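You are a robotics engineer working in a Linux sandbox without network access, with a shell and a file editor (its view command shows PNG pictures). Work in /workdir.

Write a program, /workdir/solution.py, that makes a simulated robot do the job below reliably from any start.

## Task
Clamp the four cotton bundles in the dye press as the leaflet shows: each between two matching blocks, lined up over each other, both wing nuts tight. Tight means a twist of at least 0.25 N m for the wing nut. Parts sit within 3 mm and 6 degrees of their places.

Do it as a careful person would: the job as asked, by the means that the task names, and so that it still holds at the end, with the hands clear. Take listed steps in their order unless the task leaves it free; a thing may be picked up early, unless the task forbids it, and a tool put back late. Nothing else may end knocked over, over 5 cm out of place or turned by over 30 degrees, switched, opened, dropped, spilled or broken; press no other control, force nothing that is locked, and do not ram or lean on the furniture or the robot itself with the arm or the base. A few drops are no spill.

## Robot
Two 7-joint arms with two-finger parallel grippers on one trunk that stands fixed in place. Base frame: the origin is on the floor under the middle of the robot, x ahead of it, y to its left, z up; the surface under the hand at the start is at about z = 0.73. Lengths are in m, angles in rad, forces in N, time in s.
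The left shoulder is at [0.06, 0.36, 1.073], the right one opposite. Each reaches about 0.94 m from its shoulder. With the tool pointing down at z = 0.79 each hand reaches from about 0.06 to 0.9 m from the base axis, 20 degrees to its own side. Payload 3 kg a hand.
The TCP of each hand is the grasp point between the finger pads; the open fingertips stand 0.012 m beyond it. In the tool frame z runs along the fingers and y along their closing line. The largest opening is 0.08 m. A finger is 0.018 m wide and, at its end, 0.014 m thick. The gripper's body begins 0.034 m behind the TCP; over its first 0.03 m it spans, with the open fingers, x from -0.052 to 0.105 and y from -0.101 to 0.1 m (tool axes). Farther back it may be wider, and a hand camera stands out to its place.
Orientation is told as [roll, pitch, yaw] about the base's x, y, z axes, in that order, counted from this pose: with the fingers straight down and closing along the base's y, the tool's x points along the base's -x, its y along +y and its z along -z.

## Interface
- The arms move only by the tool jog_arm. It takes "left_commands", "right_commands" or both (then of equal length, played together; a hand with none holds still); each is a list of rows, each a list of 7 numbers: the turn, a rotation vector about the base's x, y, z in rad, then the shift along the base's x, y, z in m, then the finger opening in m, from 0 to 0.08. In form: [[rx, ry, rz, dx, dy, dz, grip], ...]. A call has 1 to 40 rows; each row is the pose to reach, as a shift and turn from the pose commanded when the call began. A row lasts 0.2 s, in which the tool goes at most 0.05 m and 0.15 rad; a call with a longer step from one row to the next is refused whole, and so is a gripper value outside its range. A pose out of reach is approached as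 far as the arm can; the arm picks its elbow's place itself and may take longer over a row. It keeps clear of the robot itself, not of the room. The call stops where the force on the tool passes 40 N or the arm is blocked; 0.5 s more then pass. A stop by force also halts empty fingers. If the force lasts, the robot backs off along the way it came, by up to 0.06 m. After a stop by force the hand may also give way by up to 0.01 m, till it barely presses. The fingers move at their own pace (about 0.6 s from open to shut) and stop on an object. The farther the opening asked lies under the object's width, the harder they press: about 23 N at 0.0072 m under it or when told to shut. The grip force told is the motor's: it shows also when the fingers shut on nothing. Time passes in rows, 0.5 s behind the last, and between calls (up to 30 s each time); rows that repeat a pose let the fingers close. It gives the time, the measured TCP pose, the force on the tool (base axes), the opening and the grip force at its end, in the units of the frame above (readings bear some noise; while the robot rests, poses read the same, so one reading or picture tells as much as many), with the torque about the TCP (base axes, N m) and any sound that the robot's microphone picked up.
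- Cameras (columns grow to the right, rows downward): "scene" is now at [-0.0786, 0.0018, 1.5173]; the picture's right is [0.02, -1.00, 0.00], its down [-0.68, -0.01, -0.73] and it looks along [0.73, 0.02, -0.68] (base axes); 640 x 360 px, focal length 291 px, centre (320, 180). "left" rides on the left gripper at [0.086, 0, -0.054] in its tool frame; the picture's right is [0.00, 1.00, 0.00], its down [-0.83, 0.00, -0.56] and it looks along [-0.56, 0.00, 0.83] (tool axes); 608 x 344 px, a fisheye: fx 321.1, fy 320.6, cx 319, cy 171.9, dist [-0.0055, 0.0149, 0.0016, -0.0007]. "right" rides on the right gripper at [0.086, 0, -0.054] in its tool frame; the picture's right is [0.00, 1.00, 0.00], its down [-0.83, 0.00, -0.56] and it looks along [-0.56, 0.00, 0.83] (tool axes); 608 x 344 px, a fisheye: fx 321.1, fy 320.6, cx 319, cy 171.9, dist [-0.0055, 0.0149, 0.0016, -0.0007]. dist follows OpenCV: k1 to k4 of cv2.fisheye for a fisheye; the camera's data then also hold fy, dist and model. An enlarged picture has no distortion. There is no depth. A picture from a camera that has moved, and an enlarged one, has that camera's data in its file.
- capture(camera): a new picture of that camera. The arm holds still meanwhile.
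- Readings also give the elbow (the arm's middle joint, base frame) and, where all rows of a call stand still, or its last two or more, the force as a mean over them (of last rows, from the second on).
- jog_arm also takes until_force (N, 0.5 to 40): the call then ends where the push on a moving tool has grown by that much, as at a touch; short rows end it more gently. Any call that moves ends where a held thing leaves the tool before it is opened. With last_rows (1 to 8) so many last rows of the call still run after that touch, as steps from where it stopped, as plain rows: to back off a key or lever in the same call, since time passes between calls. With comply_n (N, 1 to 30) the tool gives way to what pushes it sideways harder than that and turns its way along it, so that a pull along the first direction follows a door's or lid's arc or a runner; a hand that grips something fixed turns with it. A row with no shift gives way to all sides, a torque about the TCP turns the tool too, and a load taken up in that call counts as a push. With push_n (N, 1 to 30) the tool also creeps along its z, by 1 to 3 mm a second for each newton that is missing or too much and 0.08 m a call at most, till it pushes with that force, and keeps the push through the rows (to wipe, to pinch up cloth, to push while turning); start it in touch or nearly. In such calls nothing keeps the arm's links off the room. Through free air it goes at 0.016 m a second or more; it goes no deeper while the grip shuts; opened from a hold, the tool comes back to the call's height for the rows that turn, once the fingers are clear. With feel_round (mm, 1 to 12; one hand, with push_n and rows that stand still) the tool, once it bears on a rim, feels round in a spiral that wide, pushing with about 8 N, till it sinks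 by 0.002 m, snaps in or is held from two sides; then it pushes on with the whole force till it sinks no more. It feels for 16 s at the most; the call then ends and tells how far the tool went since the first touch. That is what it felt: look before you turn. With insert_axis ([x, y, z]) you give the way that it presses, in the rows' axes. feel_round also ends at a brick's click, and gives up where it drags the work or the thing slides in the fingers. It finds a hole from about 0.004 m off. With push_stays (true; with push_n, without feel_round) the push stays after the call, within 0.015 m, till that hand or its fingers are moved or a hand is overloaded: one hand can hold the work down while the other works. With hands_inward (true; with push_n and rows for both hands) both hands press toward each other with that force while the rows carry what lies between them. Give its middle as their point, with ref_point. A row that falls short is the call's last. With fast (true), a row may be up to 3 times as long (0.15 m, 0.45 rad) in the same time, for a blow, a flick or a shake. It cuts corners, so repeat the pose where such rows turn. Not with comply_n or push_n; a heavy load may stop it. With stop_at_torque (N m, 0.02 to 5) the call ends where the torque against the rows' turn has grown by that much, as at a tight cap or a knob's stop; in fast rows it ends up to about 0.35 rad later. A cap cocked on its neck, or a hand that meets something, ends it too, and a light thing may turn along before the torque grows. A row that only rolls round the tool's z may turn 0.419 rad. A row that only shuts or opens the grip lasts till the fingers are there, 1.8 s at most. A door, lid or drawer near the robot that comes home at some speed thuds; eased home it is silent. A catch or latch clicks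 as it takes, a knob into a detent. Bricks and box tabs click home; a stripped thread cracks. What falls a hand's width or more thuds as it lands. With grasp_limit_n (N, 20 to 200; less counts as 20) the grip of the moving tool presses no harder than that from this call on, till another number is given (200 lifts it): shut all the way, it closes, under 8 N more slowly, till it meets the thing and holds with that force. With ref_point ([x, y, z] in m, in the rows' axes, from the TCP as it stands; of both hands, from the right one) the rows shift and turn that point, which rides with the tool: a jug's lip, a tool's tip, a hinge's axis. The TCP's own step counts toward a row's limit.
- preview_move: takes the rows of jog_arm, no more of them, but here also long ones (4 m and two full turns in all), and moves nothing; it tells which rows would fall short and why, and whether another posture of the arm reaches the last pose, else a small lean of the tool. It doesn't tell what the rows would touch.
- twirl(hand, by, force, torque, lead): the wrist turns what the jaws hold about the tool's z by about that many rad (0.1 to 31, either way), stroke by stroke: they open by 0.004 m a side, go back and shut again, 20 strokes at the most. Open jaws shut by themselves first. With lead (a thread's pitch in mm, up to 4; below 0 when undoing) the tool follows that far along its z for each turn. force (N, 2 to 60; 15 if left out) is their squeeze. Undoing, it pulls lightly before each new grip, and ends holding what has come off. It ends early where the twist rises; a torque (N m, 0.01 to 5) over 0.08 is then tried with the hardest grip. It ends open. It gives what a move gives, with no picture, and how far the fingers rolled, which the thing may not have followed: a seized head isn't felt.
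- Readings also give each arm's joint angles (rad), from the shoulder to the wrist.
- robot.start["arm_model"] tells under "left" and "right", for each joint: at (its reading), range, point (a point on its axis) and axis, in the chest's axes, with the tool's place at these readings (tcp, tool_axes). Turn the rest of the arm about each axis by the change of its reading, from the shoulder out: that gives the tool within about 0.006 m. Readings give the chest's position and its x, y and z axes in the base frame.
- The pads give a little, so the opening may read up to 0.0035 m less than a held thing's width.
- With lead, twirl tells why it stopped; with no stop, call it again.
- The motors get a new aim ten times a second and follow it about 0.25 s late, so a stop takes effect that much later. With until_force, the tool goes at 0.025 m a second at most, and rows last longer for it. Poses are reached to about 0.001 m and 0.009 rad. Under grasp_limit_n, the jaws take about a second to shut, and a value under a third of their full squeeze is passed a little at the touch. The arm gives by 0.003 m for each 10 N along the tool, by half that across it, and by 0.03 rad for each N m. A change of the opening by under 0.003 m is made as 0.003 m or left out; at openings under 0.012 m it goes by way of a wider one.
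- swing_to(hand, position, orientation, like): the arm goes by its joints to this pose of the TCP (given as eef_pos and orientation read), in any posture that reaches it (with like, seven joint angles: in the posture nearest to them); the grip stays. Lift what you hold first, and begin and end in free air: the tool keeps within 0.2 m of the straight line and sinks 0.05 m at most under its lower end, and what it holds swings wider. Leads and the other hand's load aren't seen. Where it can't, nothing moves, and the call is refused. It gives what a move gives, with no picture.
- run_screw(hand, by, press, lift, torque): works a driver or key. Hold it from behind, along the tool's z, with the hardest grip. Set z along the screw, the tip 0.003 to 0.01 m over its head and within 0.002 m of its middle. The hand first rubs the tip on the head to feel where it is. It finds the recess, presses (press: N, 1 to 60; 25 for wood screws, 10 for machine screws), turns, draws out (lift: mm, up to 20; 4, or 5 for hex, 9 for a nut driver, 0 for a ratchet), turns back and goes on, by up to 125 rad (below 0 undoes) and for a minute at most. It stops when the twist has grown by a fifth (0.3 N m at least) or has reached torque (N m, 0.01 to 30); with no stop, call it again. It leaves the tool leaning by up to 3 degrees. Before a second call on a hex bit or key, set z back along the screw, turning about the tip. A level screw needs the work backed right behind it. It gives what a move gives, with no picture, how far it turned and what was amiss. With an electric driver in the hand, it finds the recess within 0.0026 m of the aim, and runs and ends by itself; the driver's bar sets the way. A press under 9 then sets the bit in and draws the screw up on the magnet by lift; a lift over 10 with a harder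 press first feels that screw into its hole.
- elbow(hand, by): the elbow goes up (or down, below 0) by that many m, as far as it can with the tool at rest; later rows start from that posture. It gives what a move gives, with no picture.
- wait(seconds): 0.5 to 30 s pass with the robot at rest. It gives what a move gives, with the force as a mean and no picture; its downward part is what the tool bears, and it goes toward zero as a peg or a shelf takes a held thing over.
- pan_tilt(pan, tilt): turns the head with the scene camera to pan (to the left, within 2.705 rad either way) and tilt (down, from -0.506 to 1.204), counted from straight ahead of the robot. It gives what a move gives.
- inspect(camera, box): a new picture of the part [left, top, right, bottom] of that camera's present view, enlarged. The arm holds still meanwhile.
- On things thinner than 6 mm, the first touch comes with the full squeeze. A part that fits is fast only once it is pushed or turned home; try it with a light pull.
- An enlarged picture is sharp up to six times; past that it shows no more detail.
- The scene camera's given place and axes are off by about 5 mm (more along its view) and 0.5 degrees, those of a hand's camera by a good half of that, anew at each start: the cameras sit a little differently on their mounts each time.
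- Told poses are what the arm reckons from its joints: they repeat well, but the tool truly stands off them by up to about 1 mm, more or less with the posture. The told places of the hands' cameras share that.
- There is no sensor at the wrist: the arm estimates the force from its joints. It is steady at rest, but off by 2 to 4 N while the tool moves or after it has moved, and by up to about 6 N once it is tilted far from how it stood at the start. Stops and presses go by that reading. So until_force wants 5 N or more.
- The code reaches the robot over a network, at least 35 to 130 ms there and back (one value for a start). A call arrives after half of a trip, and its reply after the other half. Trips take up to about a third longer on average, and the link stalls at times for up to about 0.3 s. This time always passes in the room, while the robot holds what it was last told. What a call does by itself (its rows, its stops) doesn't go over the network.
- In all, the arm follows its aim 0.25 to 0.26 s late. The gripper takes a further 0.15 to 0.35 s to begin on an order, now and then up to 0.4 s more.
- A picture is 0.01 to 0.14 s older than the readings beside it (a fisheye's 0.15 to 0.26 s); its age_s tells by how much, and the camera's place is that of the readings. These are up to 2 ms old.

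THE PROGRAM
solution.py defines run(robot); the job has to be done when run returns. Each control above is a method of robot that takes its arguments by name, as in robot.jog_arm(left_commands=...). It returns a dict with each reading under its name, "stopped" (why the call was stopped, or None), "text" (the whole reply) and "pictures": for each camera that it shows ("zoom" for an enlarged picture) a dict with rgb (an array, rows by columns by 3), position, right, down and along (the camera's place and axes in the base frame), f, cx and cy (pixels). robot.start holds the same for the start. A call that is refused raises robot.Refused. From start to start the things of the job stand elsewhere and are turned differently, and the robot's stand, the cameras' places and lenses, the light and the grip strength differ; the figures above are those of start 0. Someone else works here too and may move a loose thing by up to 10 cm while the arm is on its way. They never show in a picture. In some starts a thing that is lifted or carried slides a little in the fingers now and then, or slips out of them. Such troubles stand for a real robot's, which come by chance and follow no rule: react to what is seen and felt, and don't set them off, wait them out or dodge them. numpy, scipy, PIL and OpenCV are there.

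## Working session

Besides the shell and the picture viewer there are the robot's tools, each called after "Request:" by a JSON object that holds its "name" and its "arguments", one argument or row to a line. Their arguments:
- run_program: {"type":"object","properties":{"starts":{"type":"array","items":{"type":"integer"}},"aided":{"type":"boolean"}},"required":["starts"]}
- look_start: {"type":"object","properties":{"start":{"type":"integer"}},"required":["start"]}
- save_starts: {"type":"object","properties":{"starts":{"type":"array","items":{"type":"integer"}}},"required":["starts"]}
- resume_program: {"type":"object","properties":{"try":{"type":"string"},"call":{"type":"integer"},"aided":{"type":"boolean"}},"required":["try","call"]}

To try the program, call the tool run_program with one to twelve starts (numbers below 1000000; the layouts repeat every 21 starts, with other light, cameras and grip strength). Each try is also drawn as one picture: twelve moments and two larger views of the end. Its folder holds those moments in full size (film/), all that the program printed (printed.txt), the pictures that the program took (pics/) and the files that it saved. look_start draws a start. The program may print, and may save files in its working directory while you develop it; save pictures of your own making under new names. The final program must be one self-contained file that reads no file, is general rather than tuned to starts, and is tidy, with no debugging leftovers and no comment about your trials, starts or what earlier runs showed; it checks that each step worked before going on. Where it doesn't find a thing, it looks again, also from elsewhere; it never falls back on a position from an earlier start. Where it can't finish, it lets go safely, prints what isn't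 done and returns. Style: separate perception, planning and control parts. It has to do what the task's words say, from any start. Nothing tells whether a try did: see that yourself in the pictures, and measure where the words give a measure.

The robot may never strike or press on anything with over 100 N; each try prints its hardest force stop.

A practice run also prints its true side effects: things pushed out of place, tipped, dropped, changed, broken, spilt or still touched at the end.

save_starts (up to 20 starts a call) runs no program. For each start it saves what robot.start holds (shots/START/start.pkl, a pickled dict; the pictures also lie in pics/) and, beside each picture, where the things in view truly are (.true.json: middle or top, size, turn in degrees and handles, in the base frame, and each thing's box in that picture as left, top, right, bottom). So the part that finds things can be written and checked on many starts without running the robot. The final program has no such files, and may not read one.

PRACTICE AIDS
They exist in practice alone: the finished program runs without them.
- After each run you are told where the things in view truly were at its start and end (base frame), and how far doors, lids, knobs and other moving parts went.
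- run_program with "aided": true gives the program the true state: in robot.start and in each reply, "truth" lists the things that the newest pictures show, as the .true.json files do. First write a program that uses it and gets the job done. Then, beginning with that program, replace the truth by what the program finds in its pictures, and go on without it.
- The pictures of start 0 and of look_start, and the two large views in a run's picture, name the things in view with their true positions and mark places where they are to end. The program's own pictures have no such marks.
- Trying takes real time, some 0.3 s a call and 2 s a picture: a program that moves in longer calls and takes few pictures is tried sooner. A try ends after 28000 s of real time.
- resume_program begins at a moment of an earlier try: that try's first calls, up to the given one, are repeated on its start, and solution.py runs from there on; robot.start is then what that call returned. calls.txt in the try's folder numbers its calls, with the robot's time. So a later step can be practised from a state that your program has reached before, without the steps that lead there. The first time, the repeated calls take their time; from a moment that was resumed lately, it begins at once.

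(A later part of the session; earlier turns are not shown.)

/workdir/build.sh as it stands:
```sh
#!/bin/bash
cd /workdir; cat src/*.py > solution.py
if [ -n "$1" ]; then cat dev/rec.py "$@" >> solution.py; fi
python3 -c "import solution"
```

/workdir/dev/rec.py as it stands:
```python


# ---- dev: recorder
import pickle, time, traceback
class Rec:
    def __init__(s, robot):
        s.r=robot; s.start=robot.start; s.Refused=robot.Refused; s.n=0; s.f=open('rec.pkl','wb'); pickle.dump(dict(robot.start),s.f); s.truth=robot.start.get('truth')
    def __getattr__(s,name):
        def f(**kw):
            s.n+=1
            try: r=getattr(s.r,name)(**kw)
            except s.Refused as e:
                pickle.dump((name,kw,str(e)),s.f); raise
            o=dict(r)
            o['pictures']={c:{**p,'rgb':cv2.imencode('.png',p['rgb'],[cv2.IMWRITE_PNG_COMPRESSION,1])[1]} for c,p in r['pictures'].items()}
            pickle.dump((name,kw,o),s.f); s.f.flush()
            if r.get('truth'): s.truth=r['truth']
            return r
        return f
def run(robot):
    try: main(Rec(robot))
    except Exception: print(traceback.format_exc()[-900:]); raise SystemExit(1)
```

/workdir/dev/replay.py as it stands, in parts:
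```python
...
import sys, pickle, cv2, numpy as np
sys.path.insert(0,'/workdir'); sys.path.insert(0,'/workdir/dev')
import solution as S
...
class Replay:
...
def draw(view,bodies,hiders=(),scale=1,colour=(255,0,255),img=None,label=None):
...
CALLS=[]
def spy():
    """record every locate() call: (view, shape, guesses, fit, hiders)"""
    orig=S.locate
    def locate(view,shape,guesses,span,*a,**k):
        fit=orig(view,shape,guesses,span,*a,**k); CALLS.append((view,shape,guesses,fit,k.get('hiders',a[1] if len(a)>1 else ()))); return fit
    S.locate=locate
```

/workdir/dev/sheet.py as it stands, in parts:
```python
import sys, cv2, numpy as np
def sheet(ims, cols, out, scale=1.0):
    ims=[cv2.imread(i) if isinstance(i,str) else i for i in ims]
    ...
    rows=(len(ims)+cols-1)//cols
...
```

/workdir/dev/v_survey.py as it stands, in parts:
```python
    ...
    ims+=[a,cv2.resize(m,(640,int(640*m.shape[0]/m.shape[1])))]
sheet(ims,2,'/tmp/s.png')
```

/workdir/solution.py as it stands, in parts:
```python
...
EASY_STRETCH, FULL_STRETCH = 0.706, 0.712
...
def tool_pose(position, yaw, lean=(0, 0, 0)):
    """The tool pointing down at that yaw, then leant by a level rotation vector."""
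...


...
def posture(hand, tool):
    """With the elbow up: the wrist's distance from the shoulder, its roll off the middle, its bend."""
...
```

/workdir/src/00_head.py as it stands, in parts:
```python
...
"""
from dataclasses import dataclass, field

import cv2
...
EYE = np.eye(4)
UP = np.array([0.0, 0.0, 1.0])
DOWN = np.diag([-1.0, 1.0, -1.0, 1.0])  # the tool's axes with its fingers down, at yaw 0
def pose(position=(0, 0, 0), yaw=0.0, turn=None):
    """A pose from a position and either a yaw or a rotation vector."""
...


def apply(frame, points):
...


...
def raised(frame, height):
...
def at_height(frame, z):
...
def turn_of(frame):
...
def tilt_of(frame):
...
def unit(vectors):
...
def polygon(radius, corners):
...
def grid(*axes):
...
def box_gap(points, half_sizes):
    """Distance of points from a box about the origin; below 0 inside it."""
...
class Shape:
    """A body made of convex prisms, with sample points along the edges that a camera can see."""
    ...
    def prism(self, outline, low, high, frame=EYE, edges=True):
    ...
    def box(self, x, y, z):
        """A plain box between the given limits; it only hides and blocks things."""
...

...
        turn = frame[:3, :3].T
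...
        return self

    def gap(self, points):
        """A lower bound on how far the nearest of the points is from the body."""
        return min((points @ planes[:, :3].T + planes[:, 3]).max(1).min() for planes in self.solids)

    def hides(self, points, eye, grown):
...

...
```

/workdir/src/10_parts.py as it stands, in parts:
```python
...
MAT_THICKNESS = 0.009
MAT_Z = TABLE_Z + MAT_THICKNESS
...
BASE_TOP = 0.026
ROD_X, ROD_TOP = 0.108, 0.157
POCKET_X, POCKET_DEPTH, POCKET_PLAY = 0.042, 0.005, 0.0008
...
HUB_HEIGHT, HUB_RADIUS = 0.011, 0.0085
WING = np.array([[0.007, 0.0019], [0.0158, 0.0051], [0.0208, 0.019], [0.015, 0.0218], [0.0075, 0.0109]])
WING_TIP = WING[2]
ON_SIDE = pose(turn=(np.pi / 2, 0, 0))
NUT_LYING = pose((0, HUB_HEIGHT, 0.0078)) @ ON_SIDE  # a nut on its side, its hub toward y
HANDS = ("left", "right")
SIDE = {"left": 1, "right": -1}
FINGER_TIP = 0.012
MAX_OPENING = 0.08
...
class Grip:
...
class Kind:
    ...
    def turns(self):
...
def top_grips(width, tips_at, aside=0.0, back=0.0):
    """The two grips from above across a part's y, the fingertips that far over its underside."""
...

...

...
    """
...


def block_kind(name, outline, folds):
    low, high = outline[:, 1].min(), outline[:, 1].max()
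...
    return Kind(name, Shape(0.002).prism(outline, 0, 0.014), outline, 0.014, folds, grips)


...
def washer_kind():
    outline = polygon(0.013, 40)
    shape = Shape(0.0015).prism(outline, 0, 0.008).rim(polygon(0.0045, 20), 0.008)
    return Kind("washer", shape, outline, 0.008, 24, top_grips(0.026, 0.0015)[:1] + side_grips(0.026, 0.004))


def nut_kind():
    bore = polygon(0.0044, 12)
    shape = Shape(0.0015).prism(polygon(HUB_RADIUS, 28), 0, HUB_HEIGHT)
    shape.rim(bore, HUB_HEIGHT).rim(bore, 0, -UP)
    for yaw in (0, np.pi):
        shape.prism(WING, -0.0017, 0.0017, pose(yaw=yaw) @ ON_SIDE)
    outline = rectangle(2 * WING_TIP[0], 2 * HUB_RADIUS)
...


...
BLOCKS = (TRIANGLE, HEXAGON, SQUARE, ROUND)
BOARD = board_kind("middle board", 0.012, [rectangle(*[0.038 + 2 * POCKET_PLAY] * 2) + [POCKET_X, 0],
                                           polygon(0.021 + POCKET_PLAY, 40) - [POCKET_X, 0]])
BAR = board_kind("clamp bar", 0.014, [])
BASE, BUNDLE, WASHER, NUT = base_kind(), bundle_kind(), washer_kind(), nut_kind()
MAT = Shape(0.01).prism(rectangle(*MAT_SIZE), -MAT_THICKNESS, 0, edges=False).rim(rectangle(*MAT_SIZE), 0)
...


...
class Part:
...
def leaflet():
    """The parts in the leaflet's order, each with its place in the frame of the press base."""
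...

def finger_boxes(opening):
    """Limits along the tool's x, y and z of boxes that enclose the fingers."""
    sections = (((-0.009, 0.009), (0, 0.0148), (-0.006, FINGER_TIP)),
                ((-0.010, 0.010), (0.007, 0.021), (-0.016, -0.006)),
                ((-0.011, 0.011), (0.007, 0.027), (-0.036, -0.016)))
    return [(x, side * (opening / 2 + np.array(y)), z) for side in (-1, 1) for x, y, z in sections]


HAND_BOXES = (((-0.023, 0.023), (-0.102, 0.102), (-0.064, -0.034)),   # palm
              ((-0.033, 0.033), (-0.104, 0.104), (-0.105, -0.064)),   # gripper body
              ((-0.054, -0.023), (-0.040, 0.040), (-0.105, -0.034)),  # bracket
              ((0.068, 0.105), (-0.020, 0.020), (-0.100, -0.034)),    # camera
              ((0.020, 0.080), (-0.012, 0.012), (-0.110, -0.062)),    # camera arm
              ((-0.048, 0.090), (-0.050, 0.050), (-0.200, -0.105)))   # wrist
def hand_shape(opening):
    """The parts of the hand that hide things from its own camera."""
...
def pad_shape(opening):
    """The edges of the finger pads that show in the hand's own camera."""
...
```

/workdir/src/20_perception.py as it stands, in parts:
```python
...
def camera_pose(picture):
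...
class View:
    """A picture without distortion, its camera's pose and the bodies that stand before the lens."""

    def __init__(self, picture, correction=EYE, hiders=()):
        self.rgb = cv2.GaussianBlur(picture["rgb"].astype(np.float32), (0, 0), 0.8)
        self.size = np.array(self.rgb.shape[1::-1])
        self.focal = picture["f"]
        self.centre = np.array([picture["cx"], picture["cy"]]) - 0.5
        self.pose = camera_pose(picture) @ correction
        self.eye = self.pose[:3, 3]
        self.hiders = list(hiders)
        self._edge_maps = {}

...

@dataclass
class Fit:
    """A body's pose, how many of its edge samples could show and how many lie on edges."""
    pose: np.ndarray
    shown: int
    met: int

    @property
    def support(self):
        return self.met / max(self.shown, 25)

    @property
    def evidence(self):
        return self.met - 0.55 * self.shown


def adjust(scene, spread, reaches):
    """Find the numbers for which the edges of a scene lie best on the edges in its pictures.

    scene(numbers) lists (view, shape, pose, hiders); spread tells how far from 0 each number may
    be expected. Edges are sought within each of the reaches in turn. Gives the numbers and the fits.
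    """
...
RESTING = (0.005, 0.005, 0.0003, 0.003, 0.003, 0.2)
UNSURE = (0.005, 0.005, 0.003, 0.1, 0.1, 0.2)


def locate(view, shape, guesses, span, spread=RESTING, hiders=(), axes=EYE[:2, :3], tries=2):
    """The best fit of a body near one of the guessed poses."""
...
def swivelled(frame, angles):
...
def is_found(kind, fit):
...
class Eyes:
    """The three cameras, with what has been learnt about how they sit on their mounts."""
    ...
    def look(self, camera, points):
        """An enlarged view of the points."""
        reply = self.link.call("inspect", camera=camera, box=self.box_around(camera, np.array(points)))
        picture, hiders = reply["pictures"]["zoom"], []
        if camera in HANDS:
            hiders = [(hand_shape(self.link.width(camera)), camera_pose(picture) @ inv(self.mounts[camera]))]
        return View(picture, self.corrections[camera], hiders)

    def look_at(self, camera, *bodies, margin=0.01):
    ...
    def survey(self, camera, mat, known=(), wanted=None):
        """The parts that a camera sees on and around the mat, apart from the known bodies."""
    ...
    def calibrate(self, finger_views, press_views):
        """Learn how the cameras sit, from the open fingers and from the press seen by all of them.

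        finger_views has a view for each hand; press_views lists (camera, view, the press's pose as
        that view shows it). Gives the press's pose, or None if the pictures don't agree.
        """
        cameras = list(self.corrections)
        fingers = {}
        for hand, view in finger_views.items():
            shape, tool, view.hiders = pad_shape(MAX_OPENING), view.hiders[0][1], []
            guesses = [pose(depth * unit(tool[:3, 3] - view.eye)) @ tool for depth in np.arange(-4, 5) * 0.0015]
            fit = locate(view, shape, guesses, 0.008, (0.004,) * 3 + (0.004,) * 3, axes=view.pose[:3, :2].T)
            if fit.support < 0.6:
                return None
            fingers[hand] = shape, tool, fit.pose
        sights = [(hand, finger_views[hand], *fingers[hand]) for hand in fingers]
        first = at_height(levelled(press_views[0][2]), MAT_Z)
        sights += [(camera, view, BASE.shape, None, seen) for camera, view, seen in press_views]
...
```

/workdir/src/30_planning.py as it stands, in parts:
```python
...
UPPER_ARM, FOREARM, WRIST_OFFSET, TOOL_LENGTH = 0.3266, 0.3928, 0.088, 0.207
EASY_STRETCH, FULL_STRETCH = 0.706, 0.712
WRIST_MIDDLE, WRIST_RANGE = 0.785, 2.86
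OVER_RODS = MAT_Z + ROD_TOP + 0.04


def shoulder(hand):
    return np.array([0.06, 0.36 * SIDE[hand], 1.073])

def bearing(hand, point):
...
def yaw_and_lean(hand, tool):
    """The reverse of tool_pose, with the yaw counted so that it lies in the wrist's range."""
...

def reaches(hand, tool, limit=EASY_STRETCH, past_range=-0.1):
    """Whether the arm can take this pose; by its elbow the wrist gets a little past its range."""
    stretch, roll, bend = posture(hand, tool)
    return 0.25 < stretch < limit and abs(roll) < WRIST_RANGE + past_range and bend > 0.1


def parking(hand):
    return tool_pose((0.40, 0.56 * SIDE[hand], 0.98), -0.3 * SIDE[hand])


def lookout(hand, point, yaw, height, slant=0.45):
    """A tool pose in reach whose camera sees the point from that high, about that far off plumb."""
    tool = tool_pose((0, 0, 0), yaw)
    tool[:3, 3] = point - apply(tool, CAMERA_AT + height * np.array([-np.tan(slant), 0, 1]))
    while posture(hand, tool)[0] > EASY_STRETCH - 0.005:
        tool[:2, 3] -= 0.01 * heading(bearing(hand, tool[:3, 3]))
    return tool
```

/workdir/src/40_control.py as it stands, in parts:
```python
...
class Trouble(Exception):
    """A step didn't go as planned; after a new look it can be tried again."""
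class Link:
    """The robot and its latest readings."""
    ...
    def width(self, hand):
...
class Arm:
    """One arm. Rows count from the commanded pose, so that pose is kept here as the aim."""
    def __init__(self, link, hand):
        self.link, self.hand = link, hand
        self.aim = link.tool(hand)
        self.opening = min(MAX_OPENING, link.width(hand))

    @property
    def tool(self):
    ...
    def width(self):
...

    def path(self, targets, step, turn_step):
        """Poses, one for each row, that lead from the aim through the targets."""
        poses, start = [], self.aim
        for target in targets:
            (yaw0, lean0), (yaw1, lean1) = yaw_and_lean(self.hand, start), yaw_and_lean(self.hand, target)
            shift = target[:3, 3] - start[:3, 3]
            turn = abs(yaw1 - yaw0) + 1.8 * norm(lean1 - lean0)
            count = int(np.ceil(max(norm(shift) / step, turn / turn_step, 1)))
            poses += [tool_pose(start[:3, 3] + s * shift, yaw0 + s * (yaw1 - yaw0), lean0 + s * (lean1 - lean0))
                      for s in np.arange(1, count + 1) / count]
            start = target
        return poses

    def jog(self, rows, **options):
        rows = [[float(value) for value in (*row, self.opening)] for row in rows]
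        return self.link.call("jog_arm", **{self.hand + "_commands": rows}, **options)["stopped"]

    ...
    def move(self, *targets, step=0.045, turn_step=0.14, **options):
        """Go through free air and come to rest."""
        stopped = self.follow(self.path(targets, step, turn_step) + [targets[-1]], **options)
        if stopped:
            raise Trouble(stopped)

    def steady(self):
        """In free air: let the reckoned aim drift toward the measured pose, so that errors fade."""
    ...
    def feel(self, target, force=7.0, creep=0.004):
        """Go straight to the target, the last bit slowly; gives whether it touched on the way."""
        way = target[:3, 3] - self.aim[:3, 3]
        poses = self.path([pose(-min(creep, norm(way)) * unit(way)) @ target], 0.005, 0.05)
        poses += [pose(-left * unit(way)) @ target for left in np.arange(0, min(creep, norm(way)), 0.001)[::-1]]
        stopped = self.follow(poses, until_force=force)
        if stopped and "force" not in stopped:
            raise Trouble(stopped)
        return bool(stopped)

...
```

```bash
cd /workdir && grep -n "0.68\|0.012, 0.12" src/20_perception.py && python3 - <<'E'
import re
# ---------------- geometry
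p='src/00_head.py'; s=open(p).read()
s=s.replace('''    def gap(self, points):
''','''    def join(self, other, frame):
        turn = frame[:3, :3].T
        self.solids += [planes @ inv(frame) for planes in other.solids]
        self.corners += [apply(frame, corners) for corners in other.corners]
        self.points = np.r_[self.points, apply(frame, other.points)]
        self.tangents = np.r_[self.tangents, other.tangents @ turn]
        self.faces, self.sharp = np.r_[self.faces, other.faces @ turn], np.r_[self.sharp, other.sharp]
        return self

    def gap(self, points):
''')
s+='''def joined(bodies):
    whole = Shape(0)
    for shape, frame in bodies:
        whole.join(shape, frame)
    return whole


'''
open(p,'w').write(s)
# ---------------- parts
p='src/10_parts.py'; s=open(p).read()
s=s.replace('''def block_kind(''','''def side_grips(width, spot):
    """The two grips across a part's x, at that spot of its axis, for when it lies on its side.

    The first leans toward the part's top, so that a turn of the wrist can stand the part up.
    """
    return [Grip(pose((0, 0, spot)) @ inv(ON_SIDE) @ pose(turn=(lean, 0, 0)) @ pose(yaw=yaw) @ DOWN
                 @ pose((0, 0, -0.0074)), width) for yaw, lean in ((np.pi / 2, 0.2), (-np.pi / 2, -0.2))]


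def block_kind(''')
s=s.replace("top_grips(0.026, 0.0015)[:1])","top_grips(0.026, 0.0015)[:1] + side_grips(0.026, 0.004))")
s=s.replace('''    return Kind("wing nut", shape, outline, WING[:, 1].max(), 2, top_grips(2 * HUB_RADIUS, 0.002))''',
'''    grips = top_grips(2 * HUB_RADIUS, 0.002)[:1] + side_grips(2 * WING_TIP[0], WING_TIP[1])
    return Kind("wing nut", shape, outline, WING[:, 1].max(), 2, grips)''')
s=s.replace('''    grips = top_grips(high - low, POCKET_DEPTH + 0.001, aside=(high + low) / 2)
''','''    grips = top_grips(high - low, POCKET_DEPTH + 0.0012, aside=(high + low) / 2)[:1 + folds % 2]
''')
s=s.replace('''ROD_TIP = Shape(0.001).prism(polygon(0.0039, 24), -0.02, -0.001, edges=True)
''','''TABLE = Shape(0).box((-1, 1), (-1, 1), (-0.1, -MAT_THICKNESS))
ON_RODS = (BOARD, BAR, WASHER, NUT)
''')
s=s.replace('''def finger_boxes(''','''@dataclass
class Bench:
    """What is known of the things on the table."""
    mat: np.ndarray = None
    press: np.ndarray = None
    stack: list = field(default_factory=list)     # the parts in the press, in its frame
    loose: list = field(default_factory=list)
    backdrop: list = field(default_factory=list)  # bodies for what stands behind the mat

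    @property
    def press_body(self):
        return joined([(BASE.shape, EYE)] + [part.body for part in self.stack]), self.press

    def bodies(self, *without):
        return [self.press_body] + [part.body for part in self.loose if part not in without]

    def surroundings(self, *without):
        return joined([(TABLE, self.mat), (MAT, self.mat)] + self.backdrop + self.bodies(*without))


def finger_boxes(''')
open(p,'w').write(s)
E
./build.sh && python3 - <<'E'
from solution import *
np.set_printoptions(precision=4,suppress=True)
for g in NUT.grips[1:]: print(NUT_LYING@g.tool)
for z in (0.755,0.80,0.89,0.93):
  for t in (0,0.3,0.5,0.6,0.7,0.9):
    out=[]
    for lim in (EASY_STRETCH,FULL_STRETCH):
        out.append(max(r for r in np.arange(0.6,1,0.001) if posture('left',tool_pose((0.06+r,0.36,z),np.pi,(0,-t,0)))[0]<lim))
    print(z,t,np.round(out,3),round(posture('left',tool_pose((0.06+out[1],0.36,z),np.pi,(0,-t,0)))[2],2),end=' | ')
  print()
E
```

```text
231:    LOW, HIGH = -MAT_SIZE / 2 - [0, 0.12], MAT_SIZE / 2 + [0.012, 0.12]
318:    return fit.support > (0.6 if kind is BUNDLE else 0.68)
[[-0.     -1.      0.      0.    ]
 [-0.9801  0.      0.1987 -0.0095]
 [-0.1987  0.     -0.9801  0.0151]
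 [ 0.      0.      0.      1.    ]]
[[-0.      1.      0.      0.    ]
 [ 0.9801  0.     -0.1987 -0.0065]
 [-0.1987 -0.     -0.9801  0.0151]
 [ 0.      0.      0.      1.    ]]
0.755 0 [0.785 0.791] 1.28 | 0.755 0.3 [0.835 0.842] 0.93 | 0.755 0.5 [0.859 0.865] 0.68 | 0.755 0.6 [0.867 0.873] 0.55 | 0.755 0.7 [0.872 0.878] 0.42 | 0.755 0.9 [0.873 0.88 ] 0.17 | 
0.8 0 [0.79  0.796] 1.34 | 0.8 0.3 [0.843 0.85 ] 1.0 | 0.8 0.5 [0.869 0.875] 0.74 | 0.8 0.6 [0.878 0.885] 0.62 | 0.8 0.7 [0.885 0.891] 0.49 | 0.8 0.9 [0.889 0.896] 0.23 | 
0.89 0 [0.793 0.799] 1.47 | 0.89 0.3 [0.851 0.857] 1.12 | 0.89 0.5 [0.881 0.887] 0.88 | 0.89 0.6 [0.892 0.898] 0.75 | 0.89 0.7 [0.901 0.907] 0.62 | 0.89 0.9 [0.912 0.918] 0.37 | 
0.93 0 [0.791 0.797] 1.53 | 0.93 0.3 [0.85  0.856] 1.17 | 0.93 0.5 [0.882 0.888] 0.93 | 0.93 0.6 [0.895 0.901] 0.81 | 0.93 0.7 [0.905 0.911] 0.68 | 0.93 0.9 [0.917 0.923] 0.41 | 
```

```bash
cd /workdir && python3 - <<'E'
p='src/30_planning.py'; s=open(p).read()
a=s.index('def reaches('); b=s.index('def parking(')
s=s[:a]+'''def strain(hand, tool):
    """How near a pose is to the arm's limits: 0 where it is easy, infinite where it is out of reach."""
    stretch, roll, bend = posture(hand, tool)
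    if not (0.25 < stretch < FULL_STRETCH and abs(roll) < WRIST_RANGE and bend > 0.1):
        return np.inf
    return 40 * max(0, stretch - EASY_STRETCH) + 2 * max(0, abs(roll) - 2.6)


'''+s[b:]
s=s.replace("EASY_STRETCH, FULL_STRETCH = 0.706, 0.712","EASY_STRETCH, FULL_STRETCH = 0.695, 0.711")
s=s.replace("WRIST_MIDDLE, WRIST_RANGE = 0.785, 2.86","WRIST_MIDDLE, WRIST_RANGE = 0.785, 3.0  # the last 0.14 rad of that range come from the elbow")
s=s.replace("> EASY_STRETCH - 0.005:","> EASY_STRETCH:")
s=s.replace("OVER_RODS = MAT_Z + ROD_TOP + 0.04\n","""OVER_RODS = MAT_Z + ROD_TOP + 0.04
HOVER = 0.04
CLEARANCE = 0.003
SPARE_OPENING = 0.01
""")
s+='''def hand_gap(tool, opening, surroundings):
    """How far the hand is from its surroundings; the fingertips may come nearer end on."""
    limits = np.array(finger_boxes(opening) + list(HAND_BOXES))
    limits[:, 2] = np.minimum(limits[:, 2], FINGER_TIP - CLEARANCE)
    middles, halves = limits.mean(2), np.ptp(limits, axis=2) / 2
    corners = apply(tool, middles[:, None] + halves[:, None] * grid(*[(-1, 1)] * 3)).reshape(-1, 3)
    near = ((surroundings.points > corners.min(0) - 0.02) & (surroundings.points < corners.max(0) + 0.02)).all(1)
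    points = apply(inv(tool), surroundings.points[near])
    return min(surroundings.gap(corners), box_gap(points[:, None] - middles, halves).min(initial=1))


def clearing_height(part, press):
    """How far a part is lifted before it is carried; one that sits on the rods has to leave them."""
    rods = apply(inv(part.pose) @ press, [[x, 0, part.pose[2, 3] - MAT_Z] for x in (-ROD_X, ROD_X)])
    if part.kind in ON_RODS and part.kind.shape.gap(rods) < 0.003:
        return max(0.02, MAT_Z + ROD_TOP + 0.018 - part.pose[2, 3])
    return HOVER


@dataclass
class Hold:
    """A way for a hand to hold a part that lies at a pose."""
    hand: str
    grip: Grip
    pose: np.ndarray
    cost: float

    @property
    def tool(self):
        return self.pose @ self.grip.tool

    @property
    def opening(self):
        return self.grip.width + SPARE_OPENING


def holds(part, surroundings, hands=HANDS, grips=None):
    """The holds on a part that are in reach and leave the open hand clear."""
    found = []
    for frame, grip in product([part.pose @ turn for turn in part.kind.turns()], grips or part.kind.grips):
        tool = frame @ grip.tool
        if tilt_of(tool @ DOWN) > 0.9:
            continue
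        able = [Hold(hand, grip, frame, strain(hand, tool)) for hand in hands]
        able = [hold for hold in able if hold.cost < np.inf]
        gap = hand_gap(tool, able[0].opening, surroundings) if able else 0
        if gap >= CLEARANCE:
            found += [replace(hold, cost=hold.cost + 300 * max(0, 0.004 - gap)) for hold in able]
    return found


@dataclass
class Transfer:
    part: Part
    take: Hold
    put: Hold

    @property
    def cost(self):
        turn = yaw_and_lean(self.take.hand, self.take.tool)[0] - yaw_and_lean(self.put.hand, self.put.tool)[0]
        return self.take.cost + self.put.cost + 0.2 * abs(turn) + norm((self.take.pose - self.put.pose)[:3, 3])


def best_transfer(parts, goals, bench, hands=HANDS):
    """The cheapest way to bring one of the parts to one of the goal poses in one go, or None."""
    transfers = []
    for part in parts:
        surroundings = bench.surroundings(part)
        takes = holds(part, surroundings, hands)
        puts = [hold for goal in goals for hold in holds(Part(part.kind, goal), surroundings, hands)] if takes else []
        transfers += [Transfer(part, take, put) for take, put in product(takes, puts)
                      if take.hand == put.hand and take.grip is put.grip]
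    return min(transfers, key=lambda transfer: transfer.cost, default=None)


def between(hand, poses, step, turn_step):
    """Tool poses in short steps from the first of the poses through the others."""
    path = []
    for start, end in zip(poses, poses[1:]):
        (yaw0, lean0), (yaw1, lean1) = yaw_and_lean(hand, start), yaw_and_lean(hand, end)
        shift = end[:3, 3] - start[:3, 3]
        turn = abs(yaw1 - yaw0) + 1.8 * norm(lean1 - lean0)
        count = int(np.ceil(max(norm(shift) / step, turn / turn_step, 1)))
        path += [tool_pose(start[:3, 3] + s * shift, yaw0 + s * (yaw1 - yaw0), lean0 + s * (lean1 - lean0))
                 for s in np.arange(1, count + 1) / count]
    return path


def route(hand, start, end, opening, load, surroundings):
    """Waypoints from start to end, as low as they can be with the hand and its load well clear."""
    def is_clear(tool):
        room = min(0.015, 0.002 + 0.3 * min(norm((tool - other)[:2, 3]) for other in (start, end)))
        return hand_gap(tool, opening, surroundings) > room and (
            load is None or load.kind.shape.gap(apply(inv(tool @ load.pose), surroundings.points)) > room)

    lowest = max(start[2, 3], end[2, 3])
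    for z in np.r_[np.arange(lowest, OVER_RODS + 0.03, 0.02), max(lowest, OVER_RODS + 0.05)]:
        level = [at_height(start, z), at_height(end, z)]
        if all(map(is_clear, between(hand, level, 0.015, 0.1))):
            break
    return level + [end]


'''
open(p,'w').write(s)

p='src/00_head.py'; s=open(p).read()
s=s.replace("from dataclasses import dataclass, field\n","from dataclasses import dataclass, field, replace\nfrom itertools import product\n")
s=s.replace('''        return min((points @ planes[:, :3].T + planes[:, 3]).max(1).min() for planes in self.solids)
''','''        planes = np.concatenate(self.solids)
        firsts = np.cumsum([0] + [len(solid) for solid in self.solids[:-1]])
        return np.maximum.reduceat(planes[:, :3] @ points.T + planes[:, 3:], firsts).min()
''')
open(p,'w').write(s)

p='src/40_control.py'; s=open(p).read()
a=s.index('    def path('); b=s.index('    def jog(')
s=s[:a]+s[b:]
s=s.replace("self.path(targets, step, turn_step) + [targets[-1]]","between(self.hand, [self.aim, *targets], step, turn_step) + [targets[-1]]")
s=s.replace("self.path([pose(-min(creep, norm(way)) * unit(way)) @ target], 0.005, 0.05)","between(self.hand, [self.aim, pose(-min(creep, norm(way)) * unit(way)) @ target], 0.005, 0.05)")
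s=s.replace("""        self.opening = min(MAX_OPENING, link.width(hand))
""","""        self.opening = min(MAX_OPENING, link.width(hand))
        self.load = None  # the part in the fingers, with its pose in the tool's frame
""")
open(p,'w').write(s)
E
cat > src/50_job.py <<'E'
# ======================================================================================
# The job
# ======================================================================================

class Job:
    def __init__(self, robot):
        self.link = Link(robot)
        self.eyes = Eyes(self.link)
        self.arms = {hand: Arm(self.link, hand) for hand in HANDS}
        self.bench = Bench()

    def park(self, *hands):
        for hand in hands or HANDS:
            arm = self.arms[hand]
            if norm(arm.aim - parking(hand)) > 0.03:
                arm.move(at_height(arm.aim, max(arm.aim[2, 3], OVER_RODS)), parking(hand))

    def travel(self, arm, tool):
        self.park(*(hand for hand in HANDS if hand != arm.hand))
        arm.move(*route(arm.hand, arm.aim, tool, max(arm.width, arm.opening), arm.load, self.bench.surroundings()))
        arm.steady()

    def get_bearings(self):
        bench = self.bench
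        self.park()
        mat = self.eyes.mat()
        press = self.eyes.survey("scene", mat, wanted=[BASE])[0].pose
        fingers, sights = {}, []
        loose = (0.01, 0.01, 0.005, 0.01, 0.01, 0.05)
        for hand in HANDS:
            arm = self.arms[hand]
            arm.opening = MAX_OPENING
            for turn in (1.6, 0.0):
                middle = apply(press, UP * BASE_TOP)
                arm.move(lookout(hand, middle, bearing(hand, middle) - SIDE[hand] * (turn - 0.4), 0.30))
                view = self.eyes.look_at(hand, (BASE.shape, press))
                fit = locate(view, BASE.shape, swivelled(press, (-0.02, 0, 0.02)), 0.03, loose)
                sights.append((hand, view, fit.pose))
            fingers[hand] = self.eyes.look(hand, apply(arm.tool, pad_shape(MAX_OPENING).points))
            self.park(hand)
        view = self.eyes.look_at("scene", (BASE.shape, press))
        sights.append(("scene", view, locate(view, BASE.shape, [press], 0.005, loose).pose))
        bench.press = self.eyes.calibrate(fingers, sights)
        bench.mat = self.eyes.mat()
        bench.loose = self.eyes.survey("scene", bench.mat, [bench.press_body])

    def take(self, part, hold):
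        arm, bench, kind = self.arms[hold.hand], self.bench, part.kind
        lift = clearing_height(part, bench.press)
        arm.opening = hold.opening
        self.travel(arm, raised(hold.tool, max(lift, 0.6 * kind.radius)))
        view = self.eyes.look_at(arm.hand, part.body)
        fit = locate(view, kind.shape, [hold.pose], 0.008, NEARLY, bench.bodies(part))
        log("seen", fit, hold.pose)
        if not is_found(kind, fit):
            raise Trouble(f"the {kind.name} isn't where it was")
        tool = fit.pose @ hold.grip.tool
        near = tool @ pose((0, 0, -kind.height - 0.003))
        arm.move(near)
        if arm.feel(tool, creep=0) and norm((arm.aim - tool)[:3, 3]) > 0.002:
            arm.move(near)
            raise Trouble(f"the fingers met something beside the {kind.name}")
        arm.grip(0)
        log("width", arm.width - hold.grip.width)
        if not -0.006 < arm.width - hold.grip.width < 0.002:
            arm.grip(hold.opening)
            raise Trouble(f"the {kind.name} isn't between the fingers")
        arm.load = Part(kind, inv(arm.aim) @ fit.pose)
        bench.loose.remove(part)
        arm.move(raised(arm.aim, lift), step=0.02)
        return arm

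    def check_load(self, arm, view):
        kind, expected = arm.load.kind, view.tool @ arm.load.pose
        fit = locate(view, kind.shape, [expected], 0.004, HELD, axes=view.tool[:3, 0:3:2].T)
        log("held", fit, expected)
        if not is_found(kind, fit):
            raise Trouble(f"the {kind.name} has shifted in the fingers")
        arm.load.pose = inv(view.tool) @ fit.pose

    def check_press(self, arm, view):
        shape, frame = self.bench.press_body
        hiders = [(arm.load.kind.shape, view.tool @ arm.load.pose)] if arm.load else []
        fit = locate(view, shape, [frame], 0.003, (0.001, 0.001, 0.001, 0.0005, 0.0005, 0.003), hiders)
        log("press", fit, frame)
        if fit.support < 0.5:
            raise Trouble("the press isn't where it was")
        self.bench.press = fit.pose

    def mount(self, transfer):
        bench, kind = self.bench, transfer.part.kind
        place = inv(bench.press) @ transfer.put.pose
        lift = clearing_height(Part(kind, transfer.put.pose), bench.press)
        if kind in (BOARD, BAR):
            arm = self.arms[transfer.take.hand]
            arm.opening = MAX_OPENING
            self.travel(arm, raised(transfer.put.tool, lift))
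            self.check_press(arm, self.eyes.look_at(arm.hand, bench.press_body))
        arm = self.take(transfer.part, transfer.take)

        def over(height):
            return raised(bench.press @ place @ inv(arm.load.pose), height)

        self.travel(arm, over(lift))
        if kind in ON_RODS:
            entry = ROD_TOP - place[2, 3]
        else:
            entry = POCKET_DEPTH
        for height in (lift, entry + 0.004):
            arm.move(over(height))
            view = self.eyes.look_at(arm.hand, (kind.shape, arm.aim @ arm.load.pose), (kind.shape, raised(bench.press @ place, entry - 0.01)))
            self.check_load(arm, view)
            if kind not in (BOARD, BAR):
                self.check_press(arm, view)
            else:
                self.eyes.look_at("scene", bench.press_body, (kind.shape, arm.aim @ arm.load.pose))
        arm.move(over(entry + 0.003))
        touched = arm.feel(over(-0.004), creep=0.012)
        log("touch", touched, (arm.aim - over(0))[2, 3], (arm.tool - over(0))[2, 3], arm.force)
        arm.grip(transfer.put.opening)
        part, arm.load = Part(kind, bench.press @ place), None
        arm.move(raised(arm.aim, max(HOVER, 0.6 * kind.radius)), step=0.02)
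        view = self.eyes.look_at(arm.hand, part.body, margin=0.03)
        fit = locate(view, kind.shape, [part.pose], 0.004, UNSURE, [bench.press_body])
        log("placed", fit, part.pose)
        bench.stack.append(Part(kind, inv(bench.press) @ fit.pose))

    def add_next(self):
        bench = self.bench
        step = leaflet()[len(bench.stack)]
        parts = [part for part in bench.loose if part.kind is step.kind]
        log("==", len(bench.stack), step.kind.name)
        self.mount(best_transfer(parts, [bench.press @ step.pose], bench))


def run(robot):
    Job(robot).get_bearings()
E
python3 - <<'E'
p='/workdir/src/20_perception.py'; s=open(p).read()
s=s.replace('''UNSURE = (0.005, 0.005, 0.003, 0.1, 0.1, 0.2)
''','''NEARLY = (0.005, 0.005, 0.001, 0.001, 0.001, 0.2)
HELD = (0.002, 0.002, 0.001, 0.03, 0.03, 0.05)
UNSURE = (0.005, 0.005, 0.003, 0.1, 0.1, 0.2)
''')
s=s.replace("def __init__(self, picture, correction=EYE, hiders=()):","def __init__(self, picture, correction=EYE, hiders=(), tool=None):")
s=s.replace("        self.hiders = list(hiders)\n","        self.hiders, self.tool = list(hiders), tool\n")
s=s.replace('''        picture, hiders = reply["pictures"]["zoom"], []
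        if camera in HANDS:
            hiders = [(hand_shape(self.link.width(camera)), camera_pose(picture) @ inv(self.mounts[camera]))]
        return View(picture, self.corrections[camera], hiders)
''','''        picture = reply["pictures"]["zoom"]
        if camera not in HANDS:
            return View(picture, self.corrections[camera])
        tool = camera_pose(picture) @ inv(self.mounts[camera])
        return View(picture, self.corrections[camera], [(hand_shape(self.link.width(camera)), tool)], tool)
''')
s=s.replace("view.hiders[0][1], []","view.tool, []")
open(p,'w').write(s)
E
cat >> dev/rec.py <<'E'
def _f(v):
    if isinstance(v,(float,np.floating)): return '%.1f'%(v*1000) if abs(v)<0.2 else '%.2f'%v
    if isinstance(v,np.ndarray): return '['+' '.join('%.1f'%x for x in v.ravel())+']'
    return str(v)
def log(*a):
    if len(a)==3 and isinstance(a[1],Fit):
        f,e=a[1],a[2]; a=(a[0],'%.2f/%d'%(f.support,f.shown),(f.pose-e)[:3,3]*1000,np.degrees(turn_of(f.pose@inv(e))))
    print('%d'%job.link.robot.n,' '.join(_f(v) for v in a))
def dump_state(job):
    kinds={id(k):k.name for k in KINDS}
    b=job.bench; P=lambda ps:[(p.kind.name,p.pose) for p in ps]
    return dict(mat=b.mat,press=b.press,stack=P(b.stack),loose=P(b.loose),backdrop=[(s.corners,f) for s,f in b.backdrop],corr=job.eyes.corrections,mounts=job.eyes.mounts,
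        lenses={c:{**l,'rgb':np.zeros(l['rgb'].shape,np.uint8)} for c,l in job.eyes.lenses.items()},
        arms={h:(a.aim,a.opening,P([a.load]) if a.load else None) for h,a in job.arms.items()})
KINDS=BLOCKS+(BOARD,BAR,BUNDLE,WASHER,NUT)
def save(job):
    import gzip
    pickle.dump(dump_state(job),gzip.open('state_%d.pkl'%job.link.robot.n,'wb'))
def restore(robot,path):
    import gzip
    d=pickle.load(gzip.open(path,'rb')); K={k.name:k for k in KINDS}; P=lambda ps:[Part(K[n],T) for n,T in ps]
    robot.start=dict(robot.start); robot.start['pictures']=d['lenses']
    job=Job(robot); b=job.bench
    b.mat,b.press,b.stack,b.loose=d['mat'],d['press'],P(d['stack']),P(d['loose'])
    b.backdrop=[(Shape(0).box(*np.c_[c[0].min(0),c[0].max(0)]),f) for c,f in d['backdrop']]
    job.eyes.corrections,job.eyes.mounts=d['corr'],d['mounts']
    for h,(aim,op,load) in d['arms'].items():
        a=job.arms[h]; a.aim,a.opening,a.load=aim,op,P(load)[0] if load else None
    return job
E
cat > dev/t_stack.py <<'E'
def main(robot):
    global job
    job=Job(robot); job.get_bearings()
    while len(job.bench.stack)<16:
        save(job); job.add_next()
    save(job)
E
./build.sh dev/t_stack.py
```

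```text
(no output)
```

Request:
{"name": "run_program", "arguments": {
  "starts": [8],
  "aided": true
}}

```text
start 8: the program crashed; ended at 213 s after 154 calls; force stops 0; side effects: none; picture: runs/011_start8/film.png
truly, at the start (base frame, m): press base middle [0.717, -0.037, 0.817], turned -89.0 degrees; middle board middle [0.774, 0.264, 0.745], turned -89.0 degrees; clamp bar middle [0.78, -0.336, 0.746], turned -89.0 degrees; triangle block middle [0.588, 0.211, 0.746], turned -89.0 degrees; triangle block middle [0.679, 0.132, 0.746], turned -119.0 degrees; cotton bundle middle [0.585, -0.278, 0.748], turned -95.0 degrees; hexagon block middle [0.673, 0.368, 0.746], turned -64.0 degrees; hexagon block middle [0.584, 0.289, 0.746], turned -94.0 degrees; cotton bundle middle [0.586, -0.378, 0.748], turned -91.0 degrees; round block middle [0.675, 0.212, 0.746], turned -39.0 degrees; round block middle [0.585, 0.133, 0.746], turned -69.0 degrees; cotton bundle middle [0.68, -0.277, 0.748], turned -87.0 degrees; square block middle [0.583, 0.367, 0.746], turned -14.0 degrees; square block middle [0.674, 0.29, 0.746], turned -44.0 degrees; cotton bundle middle [0.681, -0.377, 0.748], turned -83.0 degrees; thick washer middle [0.538, -0.18, 0.743], turned -136.0 degrees
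truly, at the end (base frame, m): press base middle [0.717, -0.037, 0.817], turned -89.0 degrees; middle board middle [0.716, -0.036, 0.813], turned -89.0 degrees; clamp bar middle [0.78, -0.336, 0.746], turned -89.0 degrees; triangle block middle [0.72, 0.005, 0.767], turned -89.0 degrees; triangle block middle [0.715, 0.005, 0.8], turned 30.0 degrees; cotton bundle middle [0.718, -0.079, 0.784], turned -90.0 degrees; hexagon block middle [0.718, -0.076, 0.8], turned -89.0 degrees; hexagon block middle [0.718, -0.078, 0.767], turned -89.0 degrees; cotton bundle middle [0.586, -0.378, 0.748], turned -91.0 degrees; round block middle [0.675, 0.212, 0.746], turned -39.0 degrees; round block middle [0.585, 0.133, 0.746], turned -69.0 degrees; cotton bundle middle [0.715, 0.007, 0.784], turned -89.0 degrees; square block middle [0.583, 0.367, 0.746], turned -14.0 degrees; square block middle [0.674, 0.29, 0.746], turned -44.0 degrees; cotton bundle middle [0.681, -0.377, 0.748], turned -83.0 degrees; thick washer middle [0.538, -0.18, 0.743], turned -136.0 degrees
 True 1.2 1.2 [-0.1 -0.3 0.7]
67 placed 0.99/87 [0.2 -0.3 1.8] [0.8 0.0 -0.3]
67 == 2 cotton bundle
70 seen 0.75/156 [-0.6 -0.6 0.6] [-0.0 0.0 0.4]
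73 width -0.1
77 held 0.86/133 [-0.0 -0.9 0.5] [1.0 0.2 0.3]
77 press 0.74/129 [-0.3 -1.2 1.4] [0.0 -0.0 0.1]
79 held 0.86/132 [0.0 0.2 -0.1] [0.1 -0.0 0.0]
79 press 0.84/73 [-0.5 0.2 -1.3] [-0.0 -0.0 -0.1]
81 touch True 3.2 3.2 [1.8 1.2 0.8]
84 placed 0.75/156 [-0.5 1.3 3.1] [-1.1 0.1 0.2]
84 == 3 cotton bundle
87 seen 0.90/156 [-0.3 1.1 0.8] [-0.0 0.0 0.0]
90 width -0.1
94 held 0.83/132 [-0.1 -0.4 0.3] [-0.7 0.2 -0.2]
94 press 0.69/157 [0.8 1.7 1.3] [0.0 -0.0 -0.1]
96 held 0.86/132 [-0.0 -0.1 0.0] [0.1 0.1 0.0]
96 press 0.74/105 [-0.5 0.1 -0.1] [-0.0 -0.0 0.0]
98 touch True 2.3 2.3 [1.1 0.0 -0.9]
101 placed 0.89/156 [0.8 -0.4 1.6] [0.9 -0.0 -0.2]
101 == 4 triangle block
103 seen 0.91/113 [0.1 -0.2 -0.7] [0.0 0.0 0.1]
106 width -0.8
110 held 0.93/85 [-0.3 1.0 0.2] [-1.3 0.1 0.3]
110 press 0.65/198 [0.0 -2.0 -0.8] [-0.0 -0.0 -0.2]
112 held 0.93/85 [-0.1 1.2 -0.8] [1.8 -0.3 -0.1]
112 press 0.70/166 [-0.0 -1.2 0.4] [0.0 -0.0 0.2]
114 touch True 0.9 0.9 [0.2 1.0 0.9]
117 placed 0.99/87 [0.8 -1.6 1.7] [-1.5 0.5 -0.3]
117 == 5 hexagon block
120 seen 0.96/117 [-0.6 -0.7 -0.8] [0.0 0.0 0.8]
123 width -0.8
127 held 0.95/94 [0.1 -0.0 0.1] [1.5 -0.1 -0.0]
127 press 0.77/166 [0.4 3.1 0.6] [-0.0 -0.0 0.3]
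129 held 0.94/94 [0.1 0.3 0.2] [0.2 0.0 0.2]
129 press 0.78/170 [0.1 1.1 -0.4] [-0.0 -0.0 -0.0]
131 touch True 2.0 2.0 [-0.4 -0.3 1.8]
134 placed 0.99/93 [0.3 0.2 1.3] [1.1 0.2 -0.2]
134 == 6 middle board
136 press 0.70/647 [0.1 -1.3 0.8] [-0.0 -0.0 -0.0]
138 seen 1.00/257 [-0.9 0.5 -0.1] [0.0 -0.0 -0.0]
141 width -0.2
145 held 0.99/197 [0.0 -0.5 0.1] [-0.0 0.0 0.1]
148 held 1.00/198 [-0.0 -0.0 -0.0] [0.0 -0.0 0.0]
151 touch True 1.2 1.2 [-0.1 1.1 0.1]
154 placed 0.99/246 [-0.7 -0.4 1.5] [-0.1 0.2 -0.2]
154 == 7 round block
Traceback (most recent call last):
  File "solution.py", line 1299, in run
    try: main(Rec(robot))
         ~~~~^^^^^^^^^^^^
  File "solution.py", line 1334, in main
    save(job); job.add_next()
               ~~~~~~~~~~~~^^
  File "solution.py", line 1274, in add_next
    self.mount(best_transfer(parts, [bench.press @ step.pose], bench))
    ~~~~~~~~~~^^^^^^^^^^^^^^^^^^^^^^^^^^^^^^^^^^^^^^^^^^^^^^^^^^^^^^^^
  File "solution.py", line 1232, in mount
    bench, kind = self.bench, transfer.part.kind
                              ^^^^^^^^^^^^^
AttributeError: 'NoneType' object has no attribute 'part'
```

```bash
cd /workdir && head -18 runs/011_start8/printed.txt; cat > /tmp/c.py <<'E'
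import sys; sys.path.insert(0,'/workdir/dev')
from replay import *
spy(); S.save=lambda j:None; S.log=lambda *a:None
R=Replay('runs/011_start8')
marks={}
ol=S.locate
def loc(*a,**k):
    f=ol(*a,**k); marks.setdefault(R.n,[]).append(CALLS[-1]); return f
S.locate=loc
try: S.main(R)
except BaseException as e: print('END',repr(e))
ims=[]
for n in (70,79,84,87,112,129):
    im=None
    for (v,sh,g,f,h),c in zip(marks[n],((255,0,255),(0,255,255))): im=draw(v,[(sh,f.pose)],h,img=im,colour=c,label=str(n))
    ims.append(im)
sheet(ims,3,'/tmp/s.png',0.8)
for t in R.truth: print(t['name'],t['size'],t['foot_top_z'])
E
python3 /tmp/c.py
```

```text
34 == 0 triangle block
36 seen 0.96/113 [-1.1 -0.3 -1.7] [-0.0 -0.0 -0.4]
39 width -0.8
43 held 0.95/84 [-0.3 1.2 0.6] [-1.0 0.1 0.4]
43 press 1.00/88 [-0.4 0.2 -0.3] [0.0 -0.0 0.0]
45 held 0.98/86 [0.1 0.7 -0.6] [1.7 -0.3 -0.5]
45 press 0.98/64 [-0.5 -0.5 -0.7] [-0.0 0.0 -0.1]
47 touch True 0.3 0.3 [0.9 1.9 1.0]
50 placed 0.93/83 [0.5 -0.1 0.4] [-1.3 0.6 0.1]
50 == 1 hexagon block
53 seen 0.94/117 [-0.5 -1.2 -1.2] [0.0 0.0 0.7]
56 width -0.8
60 held 0.98/93 [0.0 0.5 -2.7] [-0.7 0.0 -0.3]
60 press 1.00/84 [1.0 0.6 0.9] [-0.0 0.0 0.0]
62 held 0.98/93 [-0.0 -0.5 -0.4] [-0.7 -0.1 0.2]
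62 press 0.98/62 [-0.2 0.4 -1.7] [0.0 0.0 0.0]
64 touch True 1.2 1.2 [-0.1 -0.3 0.7]
67 placed 0.99/87 [0.2 -0.3 1.8] [0.8 0.0 -0.3]
END AttributeError("'NoneType' object has no attribute 'part'")
press base [0.26, 0.09, 0.157] [0.739, 0.896]
middle board [0.26, 0.056, 0.012] [0.807, 0.819]
clamp bar [0.26, 0.056, 0.014] [0.739, 0.753]
triangle block [0.046, 0.04, 0.014] [0.76, 0.774]
triangle block [0.046, 0.04, 0.014] [0.793, 0.807]
cotton bundle [0.056, 0.056, 0.019] [0.774, 0.793]
hexagon block [0.048, 0.042, 0.014] [0.793, 0.807]
hexagon block [0.048, 0.042, 0.014] [0.76, 0.774]
cotton bundle [0.056, 0.056, 0.019] [0.739, 0.758]
round block [0.042, 0.042, 0.014] [0.739, 0.753]
round block [0.042, 0.042, 0.014] [0.739, 0.753]
cotton bundle [0.056, 0.056, 0.019] [0.774, 0.793]
square block [0.038, 0.038, 0.014] [0.739, 0.753]
square block [0.038, 0.038, 0.014] [0.739, 0.753]
cotton bundle [0.056, 0.056, 0.019] [0.739, 0.758]
thick washer [0.026, 0.026, 0.008] [0.739, 0.747]
```

View /tmp/s.png

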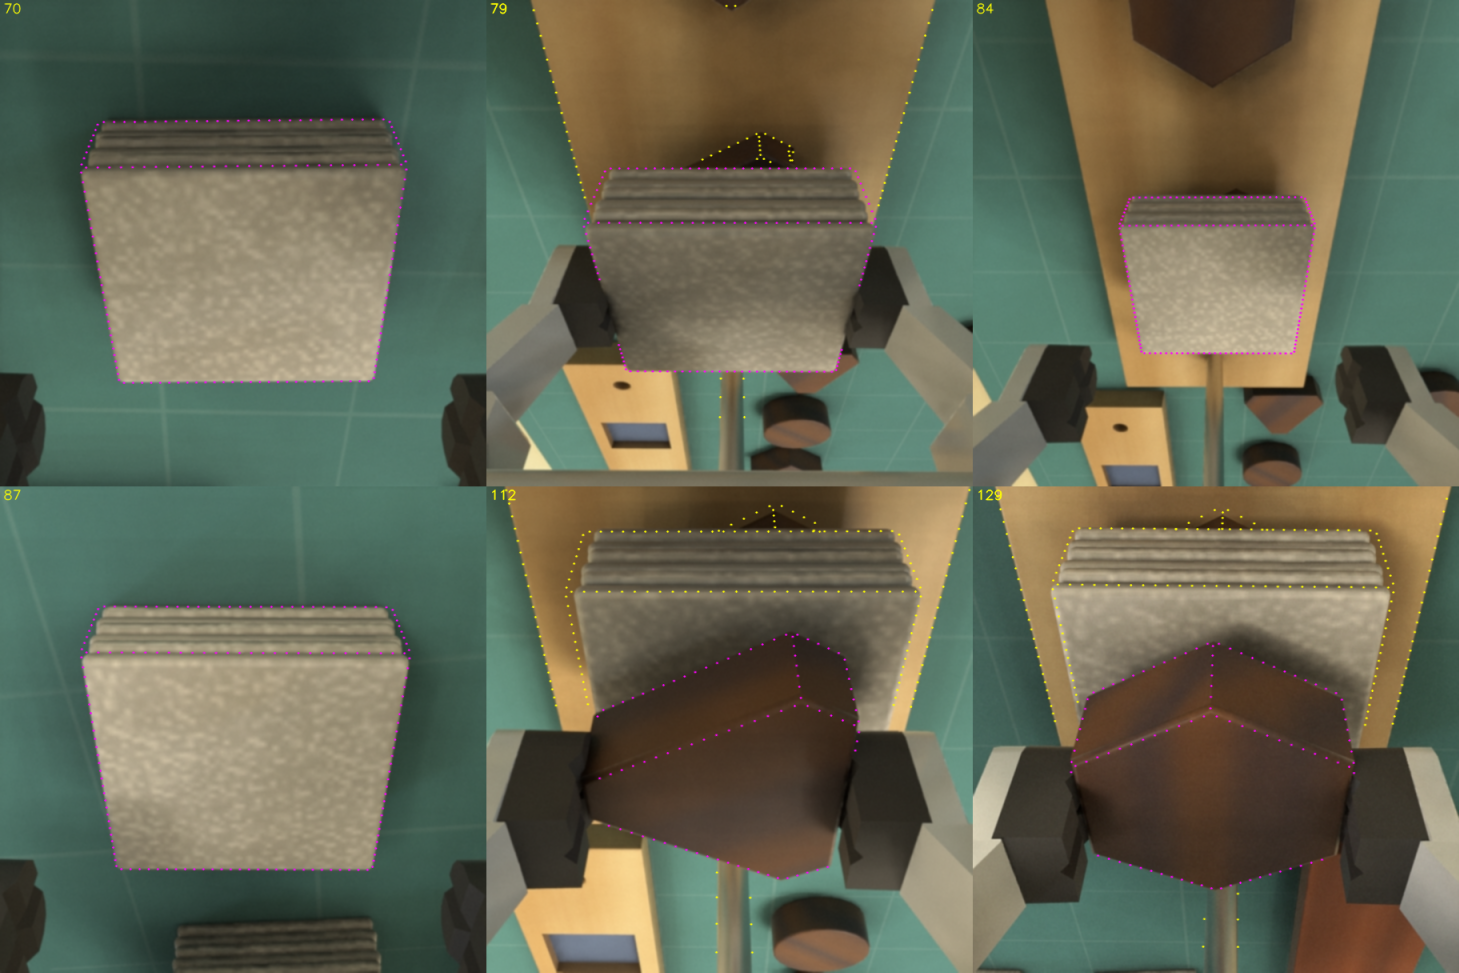

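```bash
cd /workdir && cat > /tmp/d.py <<'E'
import sys; sys.path.insert(0,'/workdir/dev')
from replay import *
st,log=load('runs/011_start8')
for pick,put,h,dz in ((39,47,'left',21),(56,64,'left',21),(73,81,'right',35),(90,98,'right',35),(106,114,'left',54),(123,131,'left',54),(141,151,'left',68)):
    a,b=log[pick-1][2],log[put-1][2]
    print(h,a[h+'_eef_pos'][2],b[h+'_eef_pos'][2],log[put][2][h+'_eef_pos'][2],round((b[h+'_eef_pos'][2]-a[h+'_eef_pos'][2])*1000-dz,1), b[h+'_contact_force'],log[put][2][h+'_contact_force'],b['stopped'][:14], len(log[put-1][1][h+'_commands']))
print(log[46][2]['text'][:700])
for n,h,name in ((43,'left','triangle'),(45,'left','triangle'),(60,'left','hexagon'),(62,'left','hexagon'),(77,'right','cotton'),(94,'right','cotton'),(110,'left','triangle'),(127,'left','hexagon'),(145,'left','middle')):
    o=log[n-1][2]; p=np.array(o[h+'_eef_pos']); t=min((t for t in o['truth'] if name in t['name']),key=lambda t:np.linalg.norm(t['centre']-p))
    print(n,name,np.round((t['centre']-p)*1000,1),t['tilt'],t['foot_top_z'])
E
python3 /tmp/d.py
```

```text
Traceback (most recent call last):
  File "/tmp/d.py", line 6, in <module>
    print(h,a[h+'_eef_pos'][2],b[h+'_eef_pos'][2],log[put][2][h+'_eef_pos'][2],round((b[h+'_eef_pos'][2]-a[h+'_eef_pos'][2])*1000-dz,1), b[h+'_contact_force'],log[put][2][h+'_contact_force'],b['stopped'][:14], len(log[put-1][1][h+'_commands']))
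                                                                                                                                                                                                                      ~~~~~~~~~~~~~^^^^^^^^^^^^^^^
KeyError: 'left_commands'
```

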